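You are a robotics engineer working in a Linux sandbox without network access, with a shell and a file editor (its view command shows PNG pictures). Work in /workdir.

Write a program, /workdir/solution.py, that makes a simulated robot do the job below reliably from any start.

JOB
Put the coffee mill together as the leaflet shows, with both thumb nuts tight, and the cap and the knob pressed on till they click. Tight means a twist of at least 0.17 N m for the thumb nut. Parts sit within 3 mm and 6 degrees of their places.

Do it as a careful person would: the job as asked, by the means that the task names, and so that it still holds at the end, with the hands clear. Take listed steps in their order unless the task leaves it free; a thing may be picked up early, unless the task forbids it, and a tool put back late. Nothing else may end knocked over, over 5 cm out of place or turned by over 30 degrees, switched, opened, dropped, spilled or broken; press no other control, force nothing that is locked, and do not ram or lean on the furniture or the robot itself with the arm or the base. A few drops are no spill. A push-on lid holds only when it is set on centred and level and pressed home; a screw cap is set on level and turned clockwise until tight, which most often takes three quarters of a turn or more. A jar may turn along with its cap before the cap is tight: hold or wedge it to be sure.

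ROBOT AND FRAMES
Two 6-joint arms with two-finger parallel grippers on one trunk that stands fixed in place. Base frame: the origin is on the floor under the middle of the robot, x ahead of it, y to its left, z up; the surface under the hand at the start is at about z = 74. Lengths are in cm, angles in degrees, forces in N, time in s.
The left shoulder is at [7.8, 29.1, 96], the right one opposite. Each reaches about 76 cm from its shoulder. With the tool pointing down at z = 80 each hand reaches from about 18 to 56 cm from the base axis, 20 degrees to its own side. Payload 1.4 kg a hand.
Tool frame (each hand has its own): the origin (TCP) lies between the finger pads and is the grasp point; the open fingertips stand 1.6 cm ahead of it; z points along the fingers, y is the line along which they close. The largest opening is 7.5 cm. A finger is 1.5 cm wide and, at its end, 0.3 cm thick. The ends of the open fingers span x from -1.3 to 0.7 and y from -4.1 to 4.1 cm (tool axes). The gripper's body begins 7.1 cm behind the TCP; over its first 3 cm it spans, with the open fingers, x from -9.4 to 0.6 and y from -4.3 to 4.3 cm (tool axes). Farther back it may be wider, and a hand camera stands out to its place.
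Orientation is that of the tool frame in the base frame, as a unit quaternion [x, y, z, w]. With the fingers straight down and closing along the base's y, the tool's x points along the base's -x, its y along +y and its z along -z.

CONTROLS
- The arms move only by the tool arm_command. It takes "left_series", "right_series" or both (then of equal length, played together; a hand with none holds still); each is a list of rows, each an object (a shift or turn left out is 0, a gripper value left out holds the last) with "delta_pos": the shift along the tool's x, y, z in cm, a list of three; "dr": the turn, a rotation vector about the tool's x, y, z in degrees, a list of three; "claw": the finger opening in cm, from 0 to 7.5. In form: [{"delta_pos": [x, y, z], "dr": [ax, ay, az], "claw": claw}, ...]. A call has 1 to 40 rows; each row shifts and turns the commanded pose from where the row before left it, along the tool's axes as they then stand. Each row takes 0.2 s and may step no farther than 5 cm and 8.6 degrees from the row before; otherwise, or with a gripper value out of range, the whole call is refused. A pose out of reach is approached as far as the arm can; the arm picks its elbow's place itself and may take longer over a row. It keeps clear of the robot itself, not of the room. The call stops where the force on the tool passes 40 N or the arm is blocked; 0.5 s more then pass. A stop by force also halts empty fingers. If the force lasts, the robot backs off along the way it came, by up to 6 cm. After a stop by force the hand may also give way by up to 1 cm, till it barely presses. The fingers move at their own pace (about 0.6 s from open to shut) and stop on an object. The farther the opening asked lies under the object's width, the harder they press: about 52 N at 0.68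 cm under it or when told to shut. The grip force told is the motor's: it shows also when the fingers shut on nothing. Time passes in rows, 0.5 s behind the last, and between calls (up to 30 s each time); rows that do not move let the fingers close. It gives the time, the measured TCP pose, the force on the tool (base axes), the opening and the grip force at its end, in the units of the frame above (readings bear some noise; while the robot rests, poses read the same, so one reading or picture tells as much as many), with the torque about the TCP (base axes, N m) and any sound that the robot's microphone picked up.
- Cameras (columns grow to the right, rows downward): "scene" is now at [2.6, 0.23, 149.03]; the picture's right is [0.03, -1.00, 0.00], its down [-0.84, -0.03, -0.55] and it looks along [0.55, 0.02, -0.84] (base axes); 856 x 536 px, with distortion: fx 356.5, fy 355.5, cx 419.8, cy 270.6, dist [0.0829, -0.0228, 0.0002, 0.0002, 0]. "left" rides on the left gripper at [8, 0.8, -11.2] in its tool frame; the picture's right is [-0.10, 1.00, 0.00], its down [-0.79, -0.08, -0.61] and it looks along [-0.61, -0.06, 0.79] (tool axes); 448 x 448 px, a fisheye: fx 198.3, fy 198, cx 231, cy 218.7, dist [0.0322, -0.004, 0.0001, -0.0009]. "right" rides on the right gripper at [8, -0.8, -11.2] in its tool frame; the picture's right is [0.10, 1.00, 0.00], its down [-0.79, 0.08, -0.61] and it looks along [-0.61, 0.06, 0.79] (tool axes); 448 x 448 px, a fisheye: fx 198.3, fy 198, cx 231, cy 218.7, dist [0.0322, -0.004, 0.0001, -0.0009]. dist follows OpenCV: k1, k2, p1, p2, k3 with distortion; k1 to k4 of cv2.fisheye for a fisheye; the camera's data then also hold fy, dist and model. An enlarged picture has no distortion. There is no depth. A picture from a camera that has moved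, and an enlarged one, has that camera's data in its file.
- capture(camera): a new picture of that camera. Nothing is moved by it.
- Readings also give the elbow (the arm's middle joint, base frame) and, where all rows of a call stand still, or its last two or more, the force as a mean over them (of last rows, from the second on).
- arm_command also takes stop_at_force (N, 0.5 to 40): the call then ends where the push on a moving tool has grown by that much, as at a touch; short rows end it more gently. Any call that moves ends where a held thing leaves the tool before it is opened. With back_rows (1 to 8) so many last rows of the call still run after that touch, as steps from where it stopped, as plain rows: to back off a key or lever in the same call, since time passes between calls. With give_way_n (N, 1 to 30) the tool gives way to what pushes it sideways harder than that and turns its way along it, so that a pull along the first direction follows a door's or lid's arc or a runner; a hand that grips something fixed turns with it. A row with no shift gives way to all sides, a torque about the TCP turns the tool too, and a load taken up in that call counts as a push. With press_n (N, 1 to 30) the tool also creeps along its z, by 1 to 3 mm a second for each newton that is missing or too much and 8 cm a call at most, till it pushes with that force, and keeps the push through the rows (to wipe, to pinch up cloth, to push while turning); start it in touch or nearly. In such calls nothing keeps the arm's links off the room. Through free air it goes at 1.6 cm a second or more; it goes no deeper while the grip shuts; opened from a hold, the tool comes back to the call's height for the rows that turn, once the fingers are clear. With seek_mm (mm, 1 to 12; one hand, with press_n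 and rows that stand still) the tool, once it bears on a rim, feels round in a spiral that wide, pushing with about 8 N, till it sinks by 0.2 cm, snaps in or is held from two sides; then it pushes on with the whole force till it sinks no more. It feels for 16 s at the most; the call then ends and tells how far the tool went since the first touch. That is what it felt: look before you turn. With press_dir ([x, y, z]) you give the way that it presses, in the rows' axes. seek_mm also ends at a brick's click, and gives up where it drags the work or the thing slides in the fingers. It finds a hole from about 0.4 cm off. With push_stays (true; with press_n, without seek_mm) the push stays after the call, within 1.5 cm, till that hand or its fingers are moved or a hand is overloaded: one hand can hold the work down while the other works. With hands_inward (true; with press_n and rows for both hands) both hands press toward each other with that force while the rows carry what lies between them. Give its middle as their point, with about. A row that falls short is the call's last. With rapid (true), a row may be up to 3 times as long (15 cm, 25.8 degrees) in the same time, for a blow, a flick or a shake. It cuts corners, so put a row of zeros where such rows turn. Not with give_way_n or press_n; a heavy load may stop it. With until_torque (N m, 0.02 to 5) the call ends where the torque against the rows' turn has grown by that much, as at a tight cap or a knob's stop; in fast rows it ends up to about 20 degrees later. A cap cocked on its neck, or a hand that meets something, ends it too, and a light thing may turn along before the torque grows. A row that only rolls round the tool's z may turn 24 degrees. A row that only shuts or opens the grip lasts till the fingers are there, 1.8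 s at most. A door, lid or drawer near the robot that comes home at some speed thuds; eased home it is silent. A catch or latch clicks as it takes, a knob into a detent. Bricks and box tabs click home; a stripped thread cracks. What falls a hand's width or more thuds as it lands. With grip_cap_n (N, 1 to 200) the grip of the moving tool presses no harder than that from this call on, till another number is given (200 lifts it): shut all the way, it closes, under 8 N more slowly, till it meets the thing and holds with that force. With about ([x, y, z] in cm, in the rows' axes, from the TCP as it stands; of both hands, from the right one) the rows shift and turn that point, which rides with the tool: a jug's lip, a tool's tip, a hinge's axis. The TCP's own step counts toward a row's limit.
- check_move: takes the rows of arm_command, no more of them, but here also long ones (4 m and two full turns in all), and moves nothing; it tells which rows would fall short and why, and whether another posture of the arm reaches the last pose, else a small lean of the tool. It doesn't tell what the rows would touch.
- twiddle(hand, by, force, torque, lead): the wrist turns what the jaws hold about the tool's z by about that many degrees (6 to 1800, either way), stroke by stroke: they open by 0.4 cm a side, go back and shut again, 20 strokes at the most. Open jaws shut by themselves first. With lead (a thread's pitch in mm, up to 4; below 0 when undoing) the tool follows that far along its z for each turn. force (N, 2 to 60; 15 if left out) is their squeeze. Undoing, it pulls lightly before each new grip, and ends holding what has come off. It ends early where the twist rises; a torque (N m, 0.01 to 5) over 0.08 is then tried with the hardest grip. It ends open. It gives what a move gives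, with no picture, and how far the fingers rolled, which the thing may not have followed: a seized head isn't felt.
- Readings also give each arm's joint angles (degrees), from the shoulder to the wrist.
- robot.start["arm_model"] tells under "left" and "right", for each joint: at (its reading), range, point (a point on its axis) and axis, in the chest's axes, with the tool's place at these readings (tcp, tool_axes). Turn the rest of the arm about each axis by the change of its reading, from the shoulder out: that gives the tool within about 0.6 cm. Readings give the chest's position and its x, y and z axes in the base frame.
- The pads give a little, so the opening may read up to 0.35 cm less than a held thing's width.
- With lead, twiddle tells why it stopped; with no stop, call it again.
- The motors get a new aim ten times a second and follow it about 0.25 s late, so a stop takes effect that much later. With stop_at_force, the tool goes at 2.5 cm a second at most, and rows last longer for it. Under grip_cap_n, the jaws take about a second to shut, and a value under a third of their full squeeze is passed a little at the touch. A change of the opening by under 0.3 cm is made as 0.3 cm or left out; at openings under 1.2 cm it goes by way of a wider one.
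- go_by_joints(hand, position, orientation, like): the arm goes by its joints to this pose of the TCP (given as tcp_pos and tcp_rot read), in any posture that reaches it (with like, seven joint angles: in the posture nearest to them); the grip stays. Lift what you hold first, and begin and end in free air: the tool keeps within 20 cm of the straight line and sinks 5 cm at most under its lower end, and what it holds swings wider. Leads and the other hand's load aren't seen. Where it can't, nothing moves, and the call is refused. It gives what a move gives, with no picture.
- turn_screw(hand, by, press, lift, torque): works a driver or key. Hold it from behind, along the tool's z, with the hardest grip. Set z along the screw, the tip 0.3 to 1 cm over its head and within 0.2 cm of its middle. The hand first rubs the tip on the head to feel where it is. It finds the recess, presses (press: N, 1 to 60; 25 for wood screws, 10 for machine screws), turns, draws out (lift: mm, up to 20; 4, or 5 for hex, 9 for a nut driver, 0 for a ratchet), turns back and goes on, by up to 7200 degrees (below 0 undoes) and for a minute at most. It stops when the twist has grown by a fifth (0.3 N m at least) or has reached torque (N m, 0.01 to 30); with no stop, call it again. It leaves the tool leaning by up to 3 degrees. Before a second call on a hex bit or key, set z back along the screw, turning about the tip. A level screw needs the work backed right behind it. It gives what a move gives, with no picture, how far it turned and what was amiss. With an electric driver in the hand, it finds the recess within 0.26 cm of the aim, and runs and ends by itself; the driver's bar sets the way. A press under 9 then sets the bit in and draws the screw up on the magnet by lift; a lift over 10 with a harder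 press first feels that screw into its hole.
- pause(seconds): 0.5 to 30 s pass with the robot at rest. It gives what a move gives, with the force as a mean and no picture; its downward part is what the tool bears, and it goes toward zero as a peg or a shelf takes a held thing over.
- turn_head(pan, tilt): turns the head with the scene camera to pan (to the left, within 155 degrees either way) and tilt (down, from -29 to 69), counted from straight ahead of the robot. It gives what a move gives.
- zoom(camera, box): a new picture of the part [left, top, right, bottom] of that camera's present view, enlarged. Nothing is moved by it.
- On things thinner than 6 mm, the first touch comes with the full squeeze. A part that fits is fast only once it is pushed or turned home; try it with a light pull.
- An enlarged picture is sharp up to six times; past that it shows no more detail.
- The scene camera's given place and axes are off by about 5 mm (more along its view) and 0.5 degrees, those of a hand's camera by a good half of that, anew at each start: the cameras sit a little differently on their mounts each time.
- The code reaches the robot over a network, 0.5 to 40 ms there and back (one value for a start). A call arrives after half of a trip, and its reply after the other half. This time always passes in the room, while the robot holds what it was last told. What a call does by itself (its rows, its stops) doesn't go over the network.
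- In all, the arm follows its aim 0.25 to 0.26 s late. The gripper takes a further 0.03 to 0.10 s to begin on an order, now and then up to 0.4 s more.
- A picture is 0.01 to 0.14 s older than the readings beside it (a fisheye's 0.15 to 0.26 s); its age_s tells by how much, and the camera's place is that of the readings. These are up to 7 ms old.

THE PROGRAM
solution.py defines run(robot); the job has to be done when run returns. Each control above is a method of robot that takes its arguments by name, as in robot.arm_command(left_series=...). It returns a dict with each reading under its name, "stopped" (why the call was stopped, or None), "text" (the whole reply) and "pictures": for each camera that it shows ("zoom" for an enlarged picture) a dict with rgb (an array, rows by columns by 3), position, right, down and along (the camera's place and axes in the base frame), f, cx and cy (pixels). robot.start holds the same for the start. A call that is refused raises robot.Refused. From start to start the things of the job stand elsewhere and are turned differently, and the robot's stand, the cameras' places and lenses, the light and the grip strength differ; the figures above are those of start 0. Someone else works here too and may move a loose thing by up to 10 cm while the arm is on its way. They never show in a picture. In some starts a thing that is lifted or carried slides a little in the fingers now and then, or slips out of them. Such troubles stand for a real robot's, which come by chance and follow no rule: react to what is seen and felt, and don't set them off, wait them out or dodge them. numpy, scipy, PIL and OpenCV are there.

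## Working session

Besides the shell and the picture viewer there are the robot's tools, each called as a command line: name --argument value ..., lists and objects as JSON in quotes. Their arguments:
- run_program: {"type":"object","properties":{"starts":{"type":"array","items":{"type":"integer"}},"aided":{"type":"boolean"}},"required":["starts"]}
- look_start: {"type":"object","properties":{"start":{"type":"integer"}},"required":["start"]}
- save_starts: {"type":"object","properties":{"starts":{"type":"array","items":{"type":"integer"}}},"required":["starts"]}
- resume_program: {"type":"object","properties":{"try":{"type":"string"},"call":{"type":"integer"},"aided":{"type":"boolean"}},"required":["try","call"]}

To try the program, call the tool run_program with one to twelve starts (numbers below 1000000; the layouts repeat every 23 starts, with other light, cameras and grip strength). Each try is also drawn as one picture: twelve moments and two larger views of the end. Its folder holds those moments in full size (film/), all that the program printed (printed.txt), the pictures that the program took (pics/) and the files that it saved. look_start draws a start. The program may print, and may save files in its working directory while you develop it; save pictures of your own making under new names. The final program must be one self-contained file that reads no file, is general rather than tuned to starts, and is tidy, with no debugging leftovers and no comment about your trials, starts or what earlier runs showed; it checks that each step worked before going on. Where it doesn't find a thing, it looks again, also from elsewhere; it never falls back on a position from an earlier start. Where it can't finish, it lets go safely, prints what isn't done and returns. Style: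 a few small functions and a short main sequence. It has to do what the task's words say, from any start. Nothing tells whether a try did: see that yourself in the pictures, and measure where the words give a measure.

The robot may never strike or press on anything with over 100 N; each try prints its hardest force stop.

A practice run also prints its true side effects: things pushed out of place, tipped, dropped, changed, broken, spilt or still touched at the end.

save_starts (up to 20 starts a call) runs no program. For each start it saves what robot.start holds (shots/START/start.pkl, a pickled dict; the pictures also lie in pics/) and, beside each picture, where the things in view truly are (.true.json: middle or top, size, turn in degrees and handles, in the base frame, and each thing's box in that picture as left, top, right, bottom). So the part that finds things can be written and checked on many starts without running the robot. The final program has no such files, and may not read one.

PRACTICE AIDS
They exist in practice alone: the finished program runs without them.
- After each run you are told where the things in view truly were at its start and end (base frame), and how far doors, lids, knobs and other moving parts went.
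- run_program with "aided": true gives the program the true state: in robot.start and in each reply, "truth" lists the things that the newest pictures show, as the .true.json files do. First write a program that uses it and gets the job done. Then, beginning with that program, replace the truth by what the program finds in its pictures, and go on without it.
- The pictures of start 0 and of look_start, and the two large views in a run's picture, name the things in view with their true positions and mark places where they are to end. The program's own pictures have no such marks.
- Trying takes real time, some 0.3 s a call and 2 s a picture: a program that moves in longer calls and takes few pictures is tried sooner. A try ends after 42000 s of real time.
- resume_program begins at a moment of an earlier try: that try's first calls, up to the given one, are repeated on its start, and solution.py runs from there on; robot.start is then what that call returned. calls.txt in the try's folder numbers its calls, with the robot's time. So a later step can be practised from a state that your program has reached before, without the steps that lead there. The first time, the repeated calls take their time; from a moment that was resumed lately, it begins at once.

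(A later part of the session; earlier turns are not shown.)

run_program --starts '[115,116,117,118,119,120,121,122]' --aided true

```text
start 115: the program ran to its end; ended at 1519 s after 656 calls; force stops 0; side effects: none; picture: runs/048_start115/film.png
truly, at the start (base frame, cm): coffee mill case middle [55.6, 2.8, 79.7], turned -83.0 degrees; burr shaft middle [58.6, -10.3, 81.7], turned -109.0 degrees; ring burr middle [43.5, -20.0, 75.4], turned -13.0 degrees; bean hopper middle [51.5, 20.0, 76.3], turned 2.0 degrees; hopper lid middle [42.6, 33.9, 74.8], turned -73.0 degrees; steel spacer middle [38.2, -31.6, 74.5], turned -56.0 degrees; mill crank middle [47.5, -32.6, 75.0], turned -61.0 degrees; grounds drawer middle [37.8, 13.1, 76.2], turned 178.0 degrees; thumb nut middle [62.9, 32.6, 74.7], turned 46.0 degrees; thumb nut middle [38.9, 24.5, 74.7], turned -173.0 degrees; shaft cap middle [51.3, -23.8, 74.9], turned -151.0 degrees; crank knob middle [50.6, -17.5, 75.7], turned -29.0 degrees
truly, at the end (base frame, cm): coffee mill case middle [39.9, 1.5, 79.7], turned 20.0 degrees; ring burr middle [39.9, 1.5, 83.3], turned 82.0 degrees; bean hopper middle [39.8, 1.5, 86.0], turned 20.0 degrees; hopper lid middle [39.8, 1.5, 88.7], turned -62.0 degrees; steel spacer middle [39.8, 1.4, 90.1], turned 71.0 degrees; mill crank middle [43.8, 3.0, 91.4], turned 21.0 degrees; grounds drawer middle [40.6, -0.6, 77.4], turned 20.0 degrees; thumb nut middle [36.9, -4.9, 84.8], turned -98.0 degrees; thumb nut middle [42.9, 7.9, 84.8], turned 166.0 degrees; shaft cap middle [39.9, 1.4, 92.8], turned -42.0 degrees; crank knob middle [47.6, 4.5, 92.6], turned 37.0 degrees
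real 2037 cpu 152 MB 312 feels 3

start 116: the program ran to its end; ended at 1597 s after 691 calls; force stops 0; side effects: none; picture: runs/048_start116/film.png
truly, at the start (base frame, cm): coffee mill case middle [62.2, 0.0, 79.7], turned -180.0 degrees; burr shaft middle [47.1, -14.2, 81.7], turned -56.0 degrees; ring burr middle [48.6, -4.2, 75.4], turned -94.0 degrees; bean hopper middle [52.0, 23.3, 76.3], turned 87.0 degrees; hopper lid middle [51.2, 47.9, 74.8], turned -26.0 degrees; steel spacer middle [45.4, 8.3, 74.5], turned -171.0 degrees; mill crank middle [51.3, -28.3, 75.0], turned 103.0 degrees; grounds drawer middle [37.8, 18.6, 76.2], turned -158.0 degrees; thumb nut middle [64.5, 14.0, 74.7], turned 90.0 degrees; thumb nut middle [41.0, 0.3, 74.7], turned 132.0 degrees; shaft cap middle [36.1, -14.8, 74.9], turned 149.0 degrees; crank knob middle [40.4, -38.2, 75.7], turned -86.0 degrees; shaft holder middle [47.1, -14.2, 75.0], turned -56.0 degrees
truly, at the end (base frame, cm): coffee mill case middle [49.6, 1.4, 79.7], turned -140.0 degrees; burr shaft middle [49.6, 1.3, 86.1], turned -50.0 degrees; ring burr middle [49.6, 1.4, 83.3], turned -10.0 degrees; bean hopper middle [49.7, 1.3, 86.0], turned 39.0 degrees; hopper lid middle [49.7, 1.3, 88.7], turned -137.0 degrees; steel spacer middle [49.7, 1.3, 90.1], turned -115.0 degrees; mill crank middle [46.4, -1.5, 91.3], turned -140.0 degrees; grounds drawer middle [48.1, 3.0, 77.4], turned -140.0 degrees; thumb nut middle [50.3, 8.4, 84.8], turned 41.0 degrees; thumb nut middle [48.9, -5.6, 84.8], turned 140.0 degrees; shaft cap middle [49.7, 1.2, 92.8], turned 85.0 degrees; crank knob middle [43.3, -4.2, 92.5], turned 30.0 degrees
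real 2196 cpu 160 MB 312 feels 3

start 117: the program ran to its end; ended at 1949 s after 788 calls; force stops 0; side effects: none; picture: runs/048_start117/film.png
truly, at the start (base frame, cm): coffee mill case middle [55.3, 0.8, 79.7], turned -152.0 degrees; burr shaft middle [46.8, -19.4, 81.7], turned -58.0 degrees; ring burr middle [34.9, -5.1, 75.4], turned 113.0 degrees; bean hopper middle [57.6, 21.5, 76.3], turned -95.0 degrees; hopper lid middle [54.4, 40.0, 74.8], turned 96.0 degrees; steel spacer middle [67.2, -23.7, 74.5], turned 112.0 degrees; mill crank middle [46.8, -41.3, 75.0], turned -65.0 degrees; grounds drawer middle [37.7, 15.8, 76.2], turned -2.0 degrees; thumb nut middle [44.3, 30.0, 74.7], turned -67.0 degrees; thumb nut middle [33.9, 33.5, 74.7], turned -171.0 degrees; shaft cap middle [42.8, -10.7, 74.9], turned -160.0 degrees; crank knob middle [39.0, -26.4, 75.7], turned 47.0 degrees; shaft holder middle [46.8, -19.4, 75.0], turned -58.0 degrees
truly, at the end (base frame, cm): coffee mill case middle [51.6, 1.1, 79.7], turned -138.0 degrees; burr shaft middle [51.6, 1.0, 86.1], turned -50.0 degrees; ring burr middle [51.6, 1.1, 83.3], turned 128.0 degrees; bean hopper middle [51.6, 1.0, 86.0], turned -139.0 degrees; hopper lid middle [51.6, 1.0, 88.7], turned 2.0 degrees; steel spacer middle [51.6, 0.9, 90.1], turned 154.0 degrees; mill crank middle [48.4, -1.8, 91.3], turned -140.0 degrees; grounds drawer middle [50.1, 2.7, 77.4], turned -138.0 degrees; thumb nut middle [51.2, -5.9, 84.8], turned 85.0 degrees; thumb nut middle [52.0, 8.2, 84.8], turned -171.0 degrees; shaft cap middle [51.6, 0.9, 92.8], turned -149.0 degrees; crank knob middle [45.2, -4.5, 92.5], turned 11.0 degrees
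[165 step 4] Trouble: the hopper does not go on
[192 step 5] Trouble: the nut is not where it should be
[202 step 5] closer nut [38.5, 26.5, 74.7] tilt 0 axis 6 share 0.89
[212 step 5] Trouble: the nut slipped out of the fingers
[222 step 5] closer nut [38.7, 29.8, 75.2] tilt 90 axis 137 share 0.85
[407 step 7] closer nut [44.4, 29.8, 75.2] tilt 90 axis 60 share 0.79
real 2649 cpu 275 MB 370 feels 6

start 118: the program ran to its end; ended at 1889 s after 759 calls; force stops 0; side effects: none; picture: runs/048_start118/film.png
truly, at the start (base frame, cm): coffee mill case middle [42.3, 4.9, 79.7], turned 115.0 degrees; burr shaft middle [45.6, -12.8, 81.7], turned -108.0 degrees; ring burr middle [53.6, 17.9, 75.4], turned 12.0 degrees; bean hopper middle [72.7, 7.8, 76.3], turned 53.0 degrees; hopper lid middle [77.1, 35.6, 74.8], turned 168.0 degrees; steel spacer middle [37.1, -18.0, 74.5], turned -26.0 degrees; mill crank middle [27.9, -13.9, 75.0], turned 8.0 degrees; grounds drawer middle [62.0, 24.3, 76.2], turned -136.0 degrees; thumb nut middle [59.3, 5.3, 74.7], turned 105.0 degrees; thumb nut middle [46.3, 20.8, 74.7], turned 25.0 degrees; shaft cap middle [52.1, 25.6, 74.9], turned 26.0 degrees; crank knob middle [29.5, -1.9, 75.7], turned -161.0 degrees; shaft holder middle [45.6, -12.8, 75.0], turned -108.0 degrees
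truly, at the end (base frame, cm): coffee mill case middle [35.8, 2.2, 79.7], turned -8.0 degrees; burr shaft middle [35.8, 2.2, 86.1], turned -100.0 degrees; ring burr middle [35.9, 2.2, 83.3], turned -11.0 degrees; bean hopper middle [35.8, 2.2, 86.0], turned -8.0 degrees; hopper lid middle [35.8, 2.2, 88.7], turned 92.0 degrees; steel spacer middle [35.8, 2.2, 90.1], turned 73.0 degrees; mill crank middle [40.0, 1.6, 91.3], turned -9.0 degrees; grounds drawer middle [35.5, 0.0, 77.4], turned -8.0 degrees; thumb nut middle [30.1, -2.0, 84.8], turned -4.0 degrees; thumb nut middle [41.5, 6.4, 84.8], turned 14.0 degrees; shaft cap middle [35.9, 2.2, 92.8], turned -14.0 degrees; crank knob middle [44.1, 0.9, 92.6], turned -64.0 degrees
[190 step 4] Trouble: the hopper does not go on
[215 step 5] Trouble: the nut is not where it should be
[225 step 5] closer nut [54.0, 20.0, 74.7] tilt 0 axis 22 share 1.00
[520 step 9] closer lid [69.8, 35.3, 74.9] tilt 0 axis -145 share 0.86
real 2513 cpu 245 MB 364 feels 1

start 119: the program ran to its end; ended at 1465 s after 644 calls; force stops 0; side effects: none; picture: runs/048_start119/film.png
truly, at the start (base frame, cm): coffee mill case middle [53.9, -11.1, 79.7], turned 153.0 degrees; burr shaft middle [49.6, -25.3, 81.7], turned -97.0 degrees; ring burr middle [34.3, -37.1, 75.4], turned 118.0 degrees; bean hopper middle [54.8, 9.5, 76.3], turned 73.0 degrees; hopper lid middle [33.6, 33.7, 74.8], turned -71.0 degrees; steel spacer middle [42.8, -26.9, 74.5], turned -96.0 degrees; grounds drawer middle [36.9, 14.1, 76.2], turned -41.0 degrees; thumb nut middle [57.0, 20.9, 74.7], turned -92.0 degrees; thumb nut middle [52.0, 21.3, 74.7], turned 160.0 degrees; shaft cap middle [35.6, -44.2, 74.9], turned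 -24.0 degrees; crank knob middle [32.1, -4.9, 75.7], turned -77.0 degrees; shaft holder middle [49.6, -25.3, 75.0], turned -97.0 degrees
truly, at the end (base frame, cm): coffee mill case middle [43.5, -10.2, 79.7], turned -139.0 degrees; burr shaft middle [43.6, -10.3, 86.1], turned -50.0 degrees; ring burr middle [43.6, -10.2, 83.3], turned -128.0 degrees; bean hopper middle [43.6, -10.3, 86.0], turned 41.0 degrees; hopper lid middle [43.6, -10.3, 88.7], turned 163.0 degrees; steel spacer middle [43.6, -10.4, 90.1], turned -54.0 degrees; mill crank middle [40.4, -13.1, 91.3], turned -140.0 degrees; grounds drawer middle [42.0, -8.6, 77.4], turned -139.0 degrees; thumb nut middle [43.1, -17.3, 84.8], turned 129.0 degrees; thumb nut middle [44.0, -3.2, 84.8], turned 90.0 degrees; shaft cap middle [43.6, -10.4, 92.8], turned 106.0 degrees; crank knob middle [37.2, -15.8, 92.5], turned -7.0 degrees
real 2081 cpu 154 MB 312 feels 2

start 120: the program ran to its end; ended at 1548 s after 657 calls; force stops 0; side effects: none; picture: runs/048_start120/film.png
truly, at the start (base frame, cm): coffee mill case middle [42.5, -28.0, 79.7], turned -3.0 degrees; burr shaft middle [50.0, -43.8, 81.7], turned -72.0 degrees; ring burr middle [58.8, -55.0, 75.4], turned -96.0 degrees; bean hopper middle [51.7, -1.5, 76.3], turned -3.0 degrees; hopper lid middle [47.6, 11.6, 74.8], turned 109.0 degrees; steel spacer middle [31.7, -35.9, 74.5], turned -28.0 degrees; mill crank middle [55.5, -18.5, 75.0], turned -86.0 degrees; grounds drawer middle [26.4, -23.7, 76.2], turned -48.0 degrees; thumb nut middle [38.8, -14.0, 74.7], turned -111.0 degrees; thumb nut middle [32.3, 7.3, 74.7], turned 175.0 degrees; shaft cap middle [32.2, -69.0, 74.9], turned -146.0 degrees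; crank knob middle [32.3, -62.0, 75.7], turned 76.0 degrees; shaft holder middle [50.0, -43.8, 75.0], turned -72.0 degrees
truly, at the end (base frame, cm): coffee mill case middle [36.1, -16.1, 79.7], turned -12.0 degrees; burr shaft middle [36.2, -16.1, 86.1], turned -13.0 degrees; ring burr middle [36.2, -16.1, 83.3], turned -7.0 degrees; bean hopper middle [36.1, -16.1, 86.0], turned -12.0 degrees; hopper lid middle [36.1, -16.1, 88.7], turned 129.0 degrees; steel spacer middle [36.1, -16.1, 90.1], turned 22.0 degrees; mill crank middle [40.3, -17.0, 91.3], turned -13.0 degrees; grounds drawer middle [35.8, -18.3, 77.4], turned -12.0 degrees; thumb nut middle [42.0, -12.2, 84.8], turned 51.0 degrees; thumb nut middle [30.2, -20.0, 84.8], turned 104.0 degrees; shaft cap middle [36.2, -16.1, 92.8], turned -67.0 degrees; crank knob middle [44.3, -17.9, 92.6], turned -160.0 degrees
[478 step 10] Trouble: the spacer has been moved
real 2105 cpu 191 MB 348 feels 3

start 121: the program ran to its end; ended at 1514 s after 670 calls; force stops 0; side effects: none; picture: runs/048_start121/film.png
truly, at the start (base frame, cm): coffee mill case middle [58.2, -2.3, 79.7], turned 17.0 degrees; burr shaft middle [51.0, -19.5, 81.7], turned -64.0 degrees; ring burr middle [42.3, -34.8, 75.4], turned 162.0 degrees; bean hopper middle [58.5, 19.5, 76.3], turned -135.0 degrees; hopper lid middle [40.3, 12.6, 74.8], turned -78.0 degrees; steel spacer middle [41.8, -21.0, 74.5], turned 144.0 degrees; mill crank middle [54.5, -42.9, 75.0], turned -110.0 degrees; grounds drawer middle [37.9, 29.0, 76.2], turned 124.0 degrees; thumb nut middle [46.5, -9.4, 74.7], turned -57.0 degrees; thumb nut middle [39.2, 5.5, 74.7], turned 166.0 degrees; shaft cap middle [48.5, -30.4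, 74.9], turned 74.0 degrees; crank knob middle [69.5, -33.4, 75.7], turned -163.0 degrees
truly, at the end (base frame, cm): coffee mill case middle [39.7, -8.6, 79.7], turned 11.0 degrees; burr shaft middle [39.7, -8.5, 86.1], turned -80.0 degrees; ring burr middle [39.7, -8.5, 83.3], turned -97.0 degrees; bean hopper middle [39.6, -8.5, 86.0], turned -169.0 degrees; hopper lid middle [39.7, -8.6, 88.7], turned -96.0 degrees; steel spacer middle [39.7, -8.5, 90.1], turned 170.0 degrees; mill crank middle [43.9, -7.8, 91.3], turned 10.0 degrees; grounds drawer middle [40.0, -10.8, 77.4], turned 11.0 degrees; thumb nut middle [43.7, -2.7, 84.8], turned -140.0 degrees; thumb nut middle [35.7, -14.4, 84.8], turned 160.0 degrees; shaft cap middle [39.7, -8.5, 92.8], turned 68.0 degrees; crank knob middle [47.9, -7.1, 92.5], turned -137.0 degrees
real 2038 cpu 155 MB 312 feels 0

start 122: the program ran to its end; ended at 1479 s after 642 calls; force stops 0; side effects: none; picture: runs/048_start122/film.png
truly, at the start (base frame, cm): coffee mill case middle [50.8, 12.0, 79.7], turned 29.0 degrees; burr shaft middle [53.3, -15.1, 81.7], turned -102.0 degrees; ring burr middle [47.2, -6.5, 75.4], turned 55.0 degrees; bean hopper middle [47.3, 41.9, 76.3], turned 155.0 degrees; hopper lid middle [32.7, 35.4, 74.8], turned -105.0 degrees; steel spacer middle [39.1, -10.3, 74.5], turned 13.0 degrees; mill crank middle [53.4, -36.9, 75.0], turned -87.0 degrees; grounds drawer middle [33.3, 21.5, 76.2], turned -13.0 degrees; thumb nut middle [30.3, -4.1, 74.7], turned 134.0 degrees; thumb nut middle [32.7, 43.1, 74.7], turned -10.0 degrees; shaft cap middle [58.7, -22.0, 74.9], turned -116.0 degrees; crank knob middle [30.6, -22.5, 75.7], turned -11.0 degrees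; shaft holder middle [53.3, -15.1, 75.0], turned -102.0 degrees
truly, at the end (base frame, cm): coffee mill case middle [35.6, 8.6, 79.7], turned 29.0 degrees; burr shaft middle [35.6, 8.6, 86.1], turned -61.0 degrees; ring burr middle [35.6, 8.6, 83.3], turned 128.0 degrees; bean hopper middle [35.6, 8.6, 86.0], turned 30.0 degrees; hopper lid middle [35.6, 8.6, 88.7], turned 128.0 degrees; steel spacer middle [35.6, 8.6, 90.1], turned 11.0 degrees; mill crank middle [39.3, 10.7, 91.3], turned 29.0 degrees; grounds drawer middle [36.5, 6.6, 77.4], turned 29.0 degrees; thumb nut middle [33.6, 1.8, 84.8], turned 140.0 degrees; thumb nut middle [37.5, 15.4, 84.8], turned -177.0 degrees; shaft cap middle [35.6, 8.6, 92.8], turned -71.0 degrees; crank knob middle [42.9, 12.7, 92.6], turned 63.0 degrees
real 1967 cpu 146 MB 312 feels 3
```

```bash
cd /workdir; for s in 117 118; do echo == $s; awk '/STEP 4 /{f=1} /STEP 5 /{f=0} f' runs/048_start$s/log.txt | grep  "pick\|see_load\|slide_home\|FEEL\|found\|PRINT\|watch . case\|TRUE" | cut -c1-95 | sed 's/  */ /g' ; done; grep -h "FEEL\|found at\|STEP" runs/048*/log.txt | awk '/STEP/{s=$4 " " $6 " " $7} /FEEL/{printf "%s %s %s", s, $1, substr($0,index($0,"at"))} /found/{print " ->", $1, substr($0,index($0,"at"))}'
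```

```text
== 117
[105 269s] pick left hopper [57.73 21.45 74.00] lean 46 w 1.9 q [ -9.00 40.00 108.00 -14.00 
[113 285s] see_load l hopper 0.91 [ 0.05 -0.02 -0.03 -0.15 -1.30 4.53] 
[116 297s] watch l case 0.89 [-0.12 -0.20 0.07 -0.06 0.06 -0.35] [0.7, 0.6, 0.1, 0.8, 3.9, 
[117 297s] see_load l hopper 0.85 [ 0.00 0.00 0.00 -0.07 0.00 0.14] 
[120 304s] see_load l hopper 0.85 [ 0.00 0.00 -0.00 0.03 -0.00 0.09] 
[121 304s] watch l case 0.85 [ 0.01 0.04 -0.01 -0.10 0.10 0.12] [0.8, 0.6, 0.2, 0.7, 3.9, 
[123 310s] ease slide_home [-0.04 0.06 0.03 -0.08 -0.14 -0.07]
[124 313s] ease slide_home [-0.06 0.02 0.14 -0.13 -0.35 0.09]
[125 315s] ease slide_home [-0.05 0.06 0.06 -0.31 -0.22 0.02]
[126 318s] ease slide_home [ 0.00 -0.03 0.23 -0.27 -0.43 -0.07]
[127 321s] ease slide_home [-0.02 0.02 0.08 -0.22 -0.28 0.06]
[128 324s] ease slide_home [-0.05 -0.01 0.21 -0.22 -0.28 0.05]
[129 326s] ease slide_home [-0.07 -0.01 0.12 -0.24 -0.20 -0.15]
[130 329s] ease slide_home [-0.03 -0.04 0.23 -0.27 -0.43 -0.07]
[131 332s] ease slide_home [ 0.19 -0.13 0.86 -0.70 -0.88 -0.13]
[131 332s] FEEL at [-0.07 0.31 2.31]
[135 348s] found at [ 0.11 -0.08 2.06]
[136 351s] ease slide_home [ 0.07 -0.14 0.80 -0.63 -0.79 -0.15]
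[136 351s] FEEL at [0.14 0.15 1.87]
[142 376s] found at [0.01 0.21 1.29]
[143 379s] ease slide_home [-0.07 -0.16 0.74 -0.84 -0.31 -1.05]
[143 379s] FEEL at [0.21 0.35 1.05]
[147 395s] found at [ 0.01 -0.03 0.78]
[148 398s] ease slide_home [-0.02 -0.16 0.77 -0.71 -0.41 -0.46]
[148 398s] FEEL at [0.15 0.14 0.63]
[165 471s] PRINT Trouble: the hopper does not go on
[166 471s] see_load l hopper 0.85 [-0.03 0.03 -0.54 0.27 0.43 2.04] 
[168 474s] see_load l hopper 0.87 [-0.00 0.00 0.00 0.01 0.00 0.00] 
[169 474s] watch l case 0.90 [0.04 0.05 0.03 0.08 0.02 0.35] [0.8, 0.6, 0.2, 0.7, 3.9, -1.6, 
[174 487s] ease slide_home [-0.04 0.05 -0.08 0.11 0.06 -0.06]
[175 490s] ease slide_home [ 0.03 0.03 0.04 0.05 -0.02 -0.04]
[176 493s] ease slide_home [-0.00 0.03 -0.08 0.14 0.10 -0.00]
[177 496s] ease slide_home [-0.04 0.02 0.04 0.11 0.07 -0.06]
[178 498s] ease slide_home [ 0.07 0.05 0.05 0.11 0.06 -0.06]
[179 501s] ease slide_home [-0.02 -0.00 -0.00 -0.04 -0.02 0.21]
[180 504s] ease slide_home [ 0.07 0.03 0.15 -0.05 -0.02 0.21]
[181 506s] ease slide_home [ 0.02 0.02 0.11 -0.07 0.13 0.15]
[182 509s] ease slide_home [ 0.00 0.00 0.10 -0.07 0.13 0.15]
[183 512s] ease slide_home [ 0.03 0.03 0.18 -0.16 0.00 0.11]
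[187 519s] TRUE case [-0.29 0.05 0.07 0.59] shaft[-0.1, -0.1, 5.4]y81t0 ring[0.0, 0.0, 7.9
== 118
[124 332s] pick left hopper [73.09 8.03 74.00] lean 56 w 0.31 q [-19.00 78.00 39.00 9.00 
[136 360s] see_load l hopper 0.86 [-0.24 0.20 0.06 1.04 -1.55 3.98] 
[138 366s] see_load l hopper 0.79 [ 0.06 -0.06 -0.03 -0.87 -0.73 -0.38] 
[147 394s] pick right hopper [ 59.00 -15.00 74.00] lean 35 w 1.9 q [ 12.00 52.00 78.00 19.0
[156 415s] see_load r hopper 0.86 [ 0.00 0.01 -0.02 0.61 -0.93 0.45] 
[158 426s] watch r case 0.79 [-0.05 0.06 0.05 0.41 -0.10 0.03] [0.1, 0.0, 0.1, 0.6, 0.7, 
[159 426s] see_load r hopper 0.87 [ 0.00 -0.01 -0.00 0.00 -0.08 0.04] 
[162 433s] see_load r hopper 0.86 [ 0.00 -0.01 -0.00 -0.09 -0.06 0.21] 
[163 433s] watch r case 0.80 [ 0.14 -0.07 0.01 0.16 -0.13 -0.11] [0.0, 0.1, 0.2, 0.6, 0.7, 
[165 439s] ease slide_home [-0.06 -0.07 0.01 0.00 0.03 -0.09]
[166 441s] ease slide_home [-0.01 0.02 -0.03 0.03 -0.07 -0.09]
[167 444s] ease slide_home [-0.03 -0.04 0.02 0.00 0.04 -0.09]
[168 447s] ease slide_home [-0.06 0.01 0.04 0.03 -0.07 -0.09]
[169 450s] ease slide_home [-0.03 -0.02 0.07 0.03 -0.07 -0.09]
[170 452s] ease slide_home [-0.05 -0.03 -0.01 0.13 -0.19 0.06]
[171 455s] ease slide_home [ 0.02 0.01 0.08 0.03 -0.07 -0.09]
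[172 458s] ease slide_home [ 0.07 0.04 0.27 0.19 -0.15 -0.17]
[173 460s] ease slide_home [ 0.31 0.31 0.97 1.22 -1.05 -0.15]
[173 460s] FEEL at [0.33 0.47 1.83]
[190 534s] PRINT Trouble: the hopper does not go on
[191 534s] see_load r hopper 0.85 [0.02 0.04 0.00 0.21 0.41 6.84] 
[193 538s] see_load r hopper 0.86 [-0.00 -0.00 0.00 0.03 0.01 -0.01] 
[194 538s] watch r case 0.76 [-0.04 -0.02 0.00 -0.07 0.57 -0.05] [0.1, 0.1, 0.2, 0.7, 0.6, 
[196 544s] ease slide_home [ 0.02 0.02 0.02 0.03 -0.03 -0.02]
[197 547s] ease slide_home [-0.02 0.02 0.02 0.14 -0.05 0.03]
[198 549s] ease slide_home [-0.01 -0.07 -0.01 -0.06 0.06 -0.16]
[199 552s] ease slide_home [ 0.00 0.01 0.03 0.06 -0.03 -0.13]
[200 555s] ease slide_home [-0.06 -0.07 0.10 0.01 0.08 -0.02]
[201 558s] ease slide_home [-0.00 -0.03 0.11 0.04 0.08 -0.13]
[202 560s] ease slide_home [-0.04 -0.05 0.03 -0.00 -0.07 0.10]
[203 563s] ease slide_home [-0.05 -0.05 0.00 0.06 -0.03 -0.13]
[204 566s] ease slide_home [-0.02 -0.01 0.14 0.19 -0.16 -0.08]
[205 568s] ease slide_home [ 0.08 -0.10 0.22 0.19 -0.15 -0.09]
[209 576s] TRUE case [-0.27 -0.07 0.04 -0.28] shaft[0.0, 0.0, 5.4]y-88t0 ring[0.1, 0.0, 7.9]
3 ring burr [120 at [0.01 0.05 1.24] -> [121 at [-0.21 -0.10  0.88]
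7 second nut [337 at [ 0.06 -0.00  0.86] -> [342 at [0.14 0.19 0.29]
16 drawer  [624 at [0.09 0.27 6.80] -> [628 at [-0.18  0.24  5.57]
3 ring burr [145 at [-0.10  0.13  1.43] -> [146 at [ 0.21 -0.10  0.94]
5 first nut [205 at [-0.12  0.44  0.86] -> [213 at [ 0.19 -0.22  0.40]
7 second nut [370 at [-0.23  0.06  0.91] -> [375 at [ 0.28 -0.06  0.29]
4 hopper  [131 at [-0.07  0.31  2.31] -> [135 at [ 0.11 -0.08  2.06]
4 hopper  [136 at [0.14 0.15 1.87] -> [142 at [0.01 0.21 1.29]
4 hopper  [143 at [0.21 0.35 1.05] -> [147 at [ 0.01 -0.03  0.78]
4 hopper  [148 at [0.15 0.14 0.63]5 first nut [245 at [-0.09  0.25  0.92] -> [246 at [ 0.10 -0.31  0.36]
7 second nut [428 at [0.02 0.32 0.79] -> [429 at [ 0.26 -0.21  0.04]
4 hopper  [173 at [0.33 0.47 1.83]5 first nut [159 at [0.03 0.23 0.94] -> [160 at [ 0.04 -0.25  0.40]
7 second nut [326 at [-0.36  0.15  0.88] -> [327 at [ 0.20 -0.08  0.54]
5 first nut [191 at [-0.02  0.01  0.91] -> [192 at [-0.00 -0.25  0.64]
7 second nut [313 at [0.02 0.02 0.85] -> [314 at [-0.12 -0.15  0.48]
16 drawer  [631 at [0.06 0.07 6.77] -> [632 at [-0.16  0.08  6.07]
3 ring burr [119 at [0.18 0.13 1.38] -> [120 at [-0.02 -0.06  1.01]
7 second nut [335 at [0.09 0.06 0.94] -> [336 at [-0.15 -0.15  0.32]
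16 drawer  [617 at [0.19 0.28 6.65] -> [619 at [-0.10  0.34  5.47]
```

```bash
cd /workdir && cat src/a_geom.py src/b_shapes.py
```

```text
"""Puts the coffee mill together as the leaflet shows.

The head's camera finds the parts by their shapes and colours. Each hand then measures what it works on with its own
camera, by fitting a model of it to the edges in the picture. The job's steps are listed at the end of this file.
"""
import contextlib
import functools
import heapq
import itertools
import re
from collections import Counter
from dataclasses import dataclass, field

import cv2
import numpy as np
from numpy.linalg import inv, norm
from scipy import ndimage
from scipy.linalg import block_diag
from scipy.spatial import ConvexHull, KDTree
from scipy.spatial.transform import Rotation

# ---------------------------------------------------------------- poses (4 x 4, cm and degrees)

TABLE = 74.0


class Trouble(Exception):
    """A step did not go as it should."""


def shift(x=0.0, y=0.0, z=0.0):
    pose = np.eye(4)
    pose[:3, 3] = x, y, z
    return pose


def turn(x=0.0, y=0.0, z=0.0):
    pose = np.eye(4)
    pose[:3, :3] = cv2.Rodrigues(np.radians([x, y, z]))[0]
    return pose


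def place(pose):
    return pose[:3, 3].copy()


def rotvec(pose):
    return Rotation.from_matrix(pose[:3, :3]).as_rotvec(degrees=True)


def carry(pose, points):
    return np.asarray(points, float) @ pose[:3, :3].T + pose[:3, 3]


def nudged(pose, change):
    """The pose shifted by change[:3] and turned on the spot by change[3:], in the outer axes."""
    return shift(*(place(pose) + change[:3])) @ turn(*change[3:]) @ shift(*-place(pose)) @ pose


def gap(start, end):
    """The change that takes one pose to the other."""
    return np.r_[place(end) - place(start), rotvec(end @ inv(start))]


def lever(arm):
    """Turns a change of pose at one point into the change at a point that is fixed to it."""
    return np.block([[np.eye(3), np.radians(np.cross(np.eye(3), arm)).T], [np.zeros((3, 3)), np.eye(3)]])


def bearing(vector):
    return np.degrees(np.arctan2(vector[1], vector[0]))


def yaw(pose):
    return bearing(pose[:, 0])


def tilt(pose):
    return np.degrees(np.arccos(np.clip(pose[2, 2], -1, 1)))


def standing(x, y, angle=0.0):
    return shift(x, y, TABLE) @ turn(z=angle)


def wrap(angle, period=360.0):
    return (angle + period / 2) % period - period / 2


# ---------------------------------------------------------------- the arms' kinematics

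SHOULDER = {"left": np.array([6.0, 30.0, 96.0]), "right": np.array([6.0, -30.0, 96.0])}
UPPER_ARM, FOREARM, FOREARM_KINK, WRIST_LINK = 26.4, 25.224, 13.8, 7.4
WRIST_TO_TCP = shift(4.4, 0, 16.63)
LOWEST, HIGHEST = np.array([[-120, -40, 28, -88, -88, -118], [120, 118, 170, 85, 88, 118]])
ERRORS = {side: np.zeros(12) for side in SHOULDER}  # of the six joint readings and the shoulder's pose; learnt by looking


def footing(side, as_told):
    """An arm's joint offsets and its shoulder's pose: the true ones, or those that the robot reckons with."""
    errors = ERRORS[side] * (not as_told)
    return errors[:6], shift(*SHOULDER[side] + errors[6:9]) @ turn(*errors[9:])


def joint_frames(side, q, as_told=False):
    """The frames of the six joints, and last the tool's."""
    offsets, shoulder = footing(side, as_told)
    q = q + offsets
    links = [shoulder @ turn(z=q[0]), shift(x=2) @ turn(y=q[1]),
             shift(z=UPPER_ARM) @ turn(y=q[2] - FOREARM_KINK), shift(z=FOREARM) @ turn(y=q[3] + FOREARM_KINK),
             shift(z=WRIST_LINK) @ turn(x=q[4]), turn(z=q[5]), WRIST_TO_TCP]
    return list(itertools.accumulate(links, np.matmul))


def tool_pose(side, q, as_told=False):
    return joint_frames(side, q, as_told)[-1]


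def joints(side, poses, as_told=False):
    """The joint angles for one or many tool poses; for one out of reach, the elbow is just past its range."""
    offsets, shoulder = footing(side, as_told)
    poses, straightest = inv(shoulder) @ poses, 1 if as_told else 0.97
    x, y, z = np.moveaxis(poses[..., :3, :] @ inv(WRIST_TO_TCP)[:, 3], -1, 0)
    swing, (along, across, upward) = np.arctan2(y, x), np.moveaxis(poses[..., :3, :3], (-2, -1), (0, 1))
    ahead, aside = np.cos(swing) * along + np.sin(swing) * across, np.cos(swing) * across - np.sin(swing) * along
    pitch = np.arctan2(ahead[2], upward[2]) % (2 * np.pi)
    out, up = np.hypot(x, y) - 2 - WRIST_LINK * np.sin(pitch), z - WRIST_LINK * np.cos(pitch)
    bend = np.arccos(np.clip((out**2 + up**2 - UPPER_ARM**2 - FOREARM**2) / (2 * UPPER_ARM * FOREARM), -1, straightest))
    lift = np.arctan2(out, up) - np.arctan2(FOREARM * np.sin(bend), UPPER_ARM + FOREARM * np.cos(bend))
    angles = [swing, lift, bend, pitch - lift - bend, -np.arcsin(aside[2].clip(-1, 1)), np.arctan2(aside[0], aside[1])]
    return np.degrees(np.stack(angles, -1)) + [0, 0, FOREARM_KINK, -FOREARM_KINK, 0, 0] - offsets


def jacobian(side, q):
    """The tool's shift (cm) and turn (degrees) for one degree of each joint."""
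    *frames, tool = joint_frames(side, q)
    axes = np.array([frame[:3, k] for frame, k in zip(frames, (2, 1, 1, 1, 0, 2))])
    levers = place(tool) - [place(frame) for frame in frames]
    return np.c_[np.radians(np.cross(axes, levers)), axes].T


def hand_pose(point, heading, lean):
    """The tool with its fingertips at a point, closing level, and leaning from straight down towards a heading."""
    return shift(*point) @ turn(z=heading) @ turn(y=180 - lean) @ shift(z=-1.6)


def outward(side, point):
    return bearing(np.asarray(point)[:2] - SHOULDER[side][:2])


# ---------------------------------------------------------------- shapes; a model is a list of (shape, pose)


def spaced(start, end, step):
    count = int(norm(end - start) / step + 0.613)
    return start + np.outer((np.arange(count) + 0.5) / max(count, 1), end - start)


class Turned:
    """A solid of revolution about z. Its (radius, z) corners run from the bottom inside, out, up and back in."""

    def __init__(self, corners, soft=()):
        self.start = np.array(corners, float) + np.outer(np.arange(len(corners)), [0, 1e-4])
        self.end = np.roll(self.start, -1, axis=0)
        self.normal = (self.end - self.start) @ [[0, -1], [1, 0]]
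        self.sharp = ~np.isin(np.arange(len(corners)), soft)
        angles = np.linspace(0, 2 * np.pi, 12, endpoint=False)
        self.corners = np.array([(r * np.cos(a), r * np.sin(a), z) for r, z in corners for a in angles])
        self.pieces = [self.corners[12 * k:12 * k + 24] for k in np.flatnonzero(self.normal[:, 0] > 0.02)]

    def edges(self, eye, step):
        """Rows of point and direction along the creases and the outline that face the eye."""
        found, away, side = [], norm(eye[:2]), np.arctan2(eye[1], eye[0])
        for k, (r, z) in enumerate(self.start):
            angles = np.linspace(0, 2 * np.pi, int(2 * np.pi * r / step), endpoint=False)
            cos, sin, one = np.cos(angles + side), np.sin(angles + side), np.ones(len(angles))
            before, after = self.normal[[k - 1, k]] @ [away * np.cos(angles) - r, (eye[2] - z) * one] > 0
            found.append(np.c_[r * cos, r * sin, z * one, -sin, cos, 0 * one][(before != after) | after & self.sharp[k]])
            graze = (r - (eye[2] - z) * self.normal[k, 1] / self.normal[k, 0]) / away
            if abs(graze) < 1 and self.normal[k, 0] > 0.01:
                for angle in side + np.arccos(graze), side - np.arccos(graze):
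                    lift = np.array([[np.cos(angle), np.sin(angle), 0], [0, 0, 1]])
                    points = spaced(self.start[k] @ lift, self.end[k] @ lift, step)
                    found.append(np.c_[points, 0 * points + (self.end[k] - self.start[k]) @ lift])
        return np.vstack(found)

    def surface(self, step):
        profile = np.vstack([self.start, *(spaced(a, b, step) for a, b in zip(self.start, self.end))])
        return np.array([(r * np.cos(a), r * np.sin(a), z) for r, z in profile
                         for a in np.arange(0, 2 * np.pi, step / (r + 0.2))])

    def hides(self, points, rays):
        """Whether each ray, from its point on, passes through the surface."""
        (r0, z0), (r1, z1) = self.start.T[:, :, None], self.end.T[:, :, None]
        slope = (r1 - r0) / (z1 - z0)
        radius, growth = r0 + slope * (points[:, 2] - z0), slope * rays[:, 2]
        a = (rays[:, :2]**2).sum(1) - growth**2
        b = (rays[:, :2] * points[:, :2]).sum(1) - radius * growth
        square = b**2 - a * ((points[:, :2]**2).sum(1) - radius**2)
        way = (-b + np.multiply.outer([-1, 1], np.sqrt(np.abs(square)))) / a
        z = points[:, 2] + way * rays[:, 2]
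        return ((square > 0) & (way > 0) & ((z - z0) * (z - z1) <= 0)).any((0, 1))


class Block:
    """A convex solid, given by its corners."""

    def __init__(self, corners):
        self.corners = np.array(corners, float)
        hull, self.pieces = ConvexHull(self.corners), [self.corners]
        self.planes, self.faces = hull.equations, self.corners[hull.simplices]
        self.creases = [(i, j, self.corners[np.delete(hull.simplices[i], k)])
                        for (i, k), j in np.ndenumerate(hull.neighbors)
                        if i < j and self.planes[i, :3] @ self.planes[j, :3] < 0.99]

    def edges(self, eye, step):
        found, facing = [np.zeros((0, 6))], self.planes @ np.r_[eye, 1] > 0
        for i, j, (start, end) in self.creases:
            if facing[i] or facing[j]:
                points = spaced(start, end, step)
                found.append(np.hstack([points, 0 * points + end - start]))
        return np.vstack(found)

    def surface(self, step):
        count = int(norm(np.ptp(self.corners, axis=0)) / step) + 1
        shares = np.array([(i, j, count - i - j) for i in range(count + 1) for j in range(count + 1 - i)]) / count
        return (shares @ self.faces).reshape(-1, 3)

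    def hides(self, points, rays):
        closing = rays @ self.planes[:, :3].T + 1e-12
        way = -(points @ self.planes[:, :3].T + self.planes[:, 3]) / closing
        return np.where(closing < 0, way, 0).max(1).clip(0) < np.where(closing > 0, way, np.inf).min(1)


def turned(corners, soft=(), x=0.0, y=0.0):
    return [(Turned(corners, soft), shift(x, y))]


def tube(inner, outer, bottom, top, x=0.0, y=0.0):
    return turned([(inner, bottom), (outer, bottom), (outer, top), (inner, top)], x=x, y=y)


def box(xs, ys, zs):
    return [(Block(list(itertools.product(xs, ys, zs))), np.eye(4))]


def posed(model, pose):
    return [(shape, pose @ local) for shape, local in model]


def in_sight(points, eye, shapes):
    """The numbers of the points that no shape hides from the eye."""
    numbers = np.arange(len(points))
    for shape, pose in shapes:
        rays = (eye - points[numbers]) / norm(eye - points[numbers], axis=1)[:, None]
        numbers = numbers[~shape.hides(carry(inv(pose), points[numbers] + 0.05 * rays), rays @ pose[:3, :3])]
    return numbers


def outline(model, eye, step, others=()):
    """Points and directions along those edges of a model that neither it nor the others hide."""
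    rows = [(shape.edges(carry(inv(pose), eye), step), pose) for shape, pose in model]
    points = np.vstack([carry(pose, row[:, :3]) for row, pose in rows])
    directions = np.vstack([row[:, 3:] @ pose[:3, :3].T for row, pose in rows])
    seen = in_sight(points, eye, [*model, *others])
    return points[seen], directions[seen] / norm(directions[seen], axis=1)[:, None]


def corners(model):
    return np.vstack([carry(pose, shape.corners) for shape, pose in model])


def surface(model, step=0.6):
    """Points all over a model, about a step apart."""
    points = np.vstack([carry(pose, shape.surface(step)) for shape, pose in model])
    return points[np.unique(np.round(points / (0.7 * step)), axis=0, return_index=True)[1]]


def close_to(corners, points, reach):
    """Those of the points that lie within a reach of the box around some corners."""
    for axis in 2, 1, 0:
        points = points[(points[:, axis] > corners[:, axis].min() - reach) & (points[:, axis] < corners[:, axis].max() + reach)]
    return points


def clearance(blocks, pose, points):
    """How far the nearest point stays from a model of blocks at a pose; 3 cm at the most."""
    points, least = close_to(corners(blocks), carry(inv(pose), points), 3), 3.0
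    for block, local in blocks if len(points) else ():
        own = close_to(block.corners, carry(inv(local), points), least)
        least = (own @ block.planes[:, :3].T + block.planes[:, 3]).max(1).min(initial=least)
    return least
```

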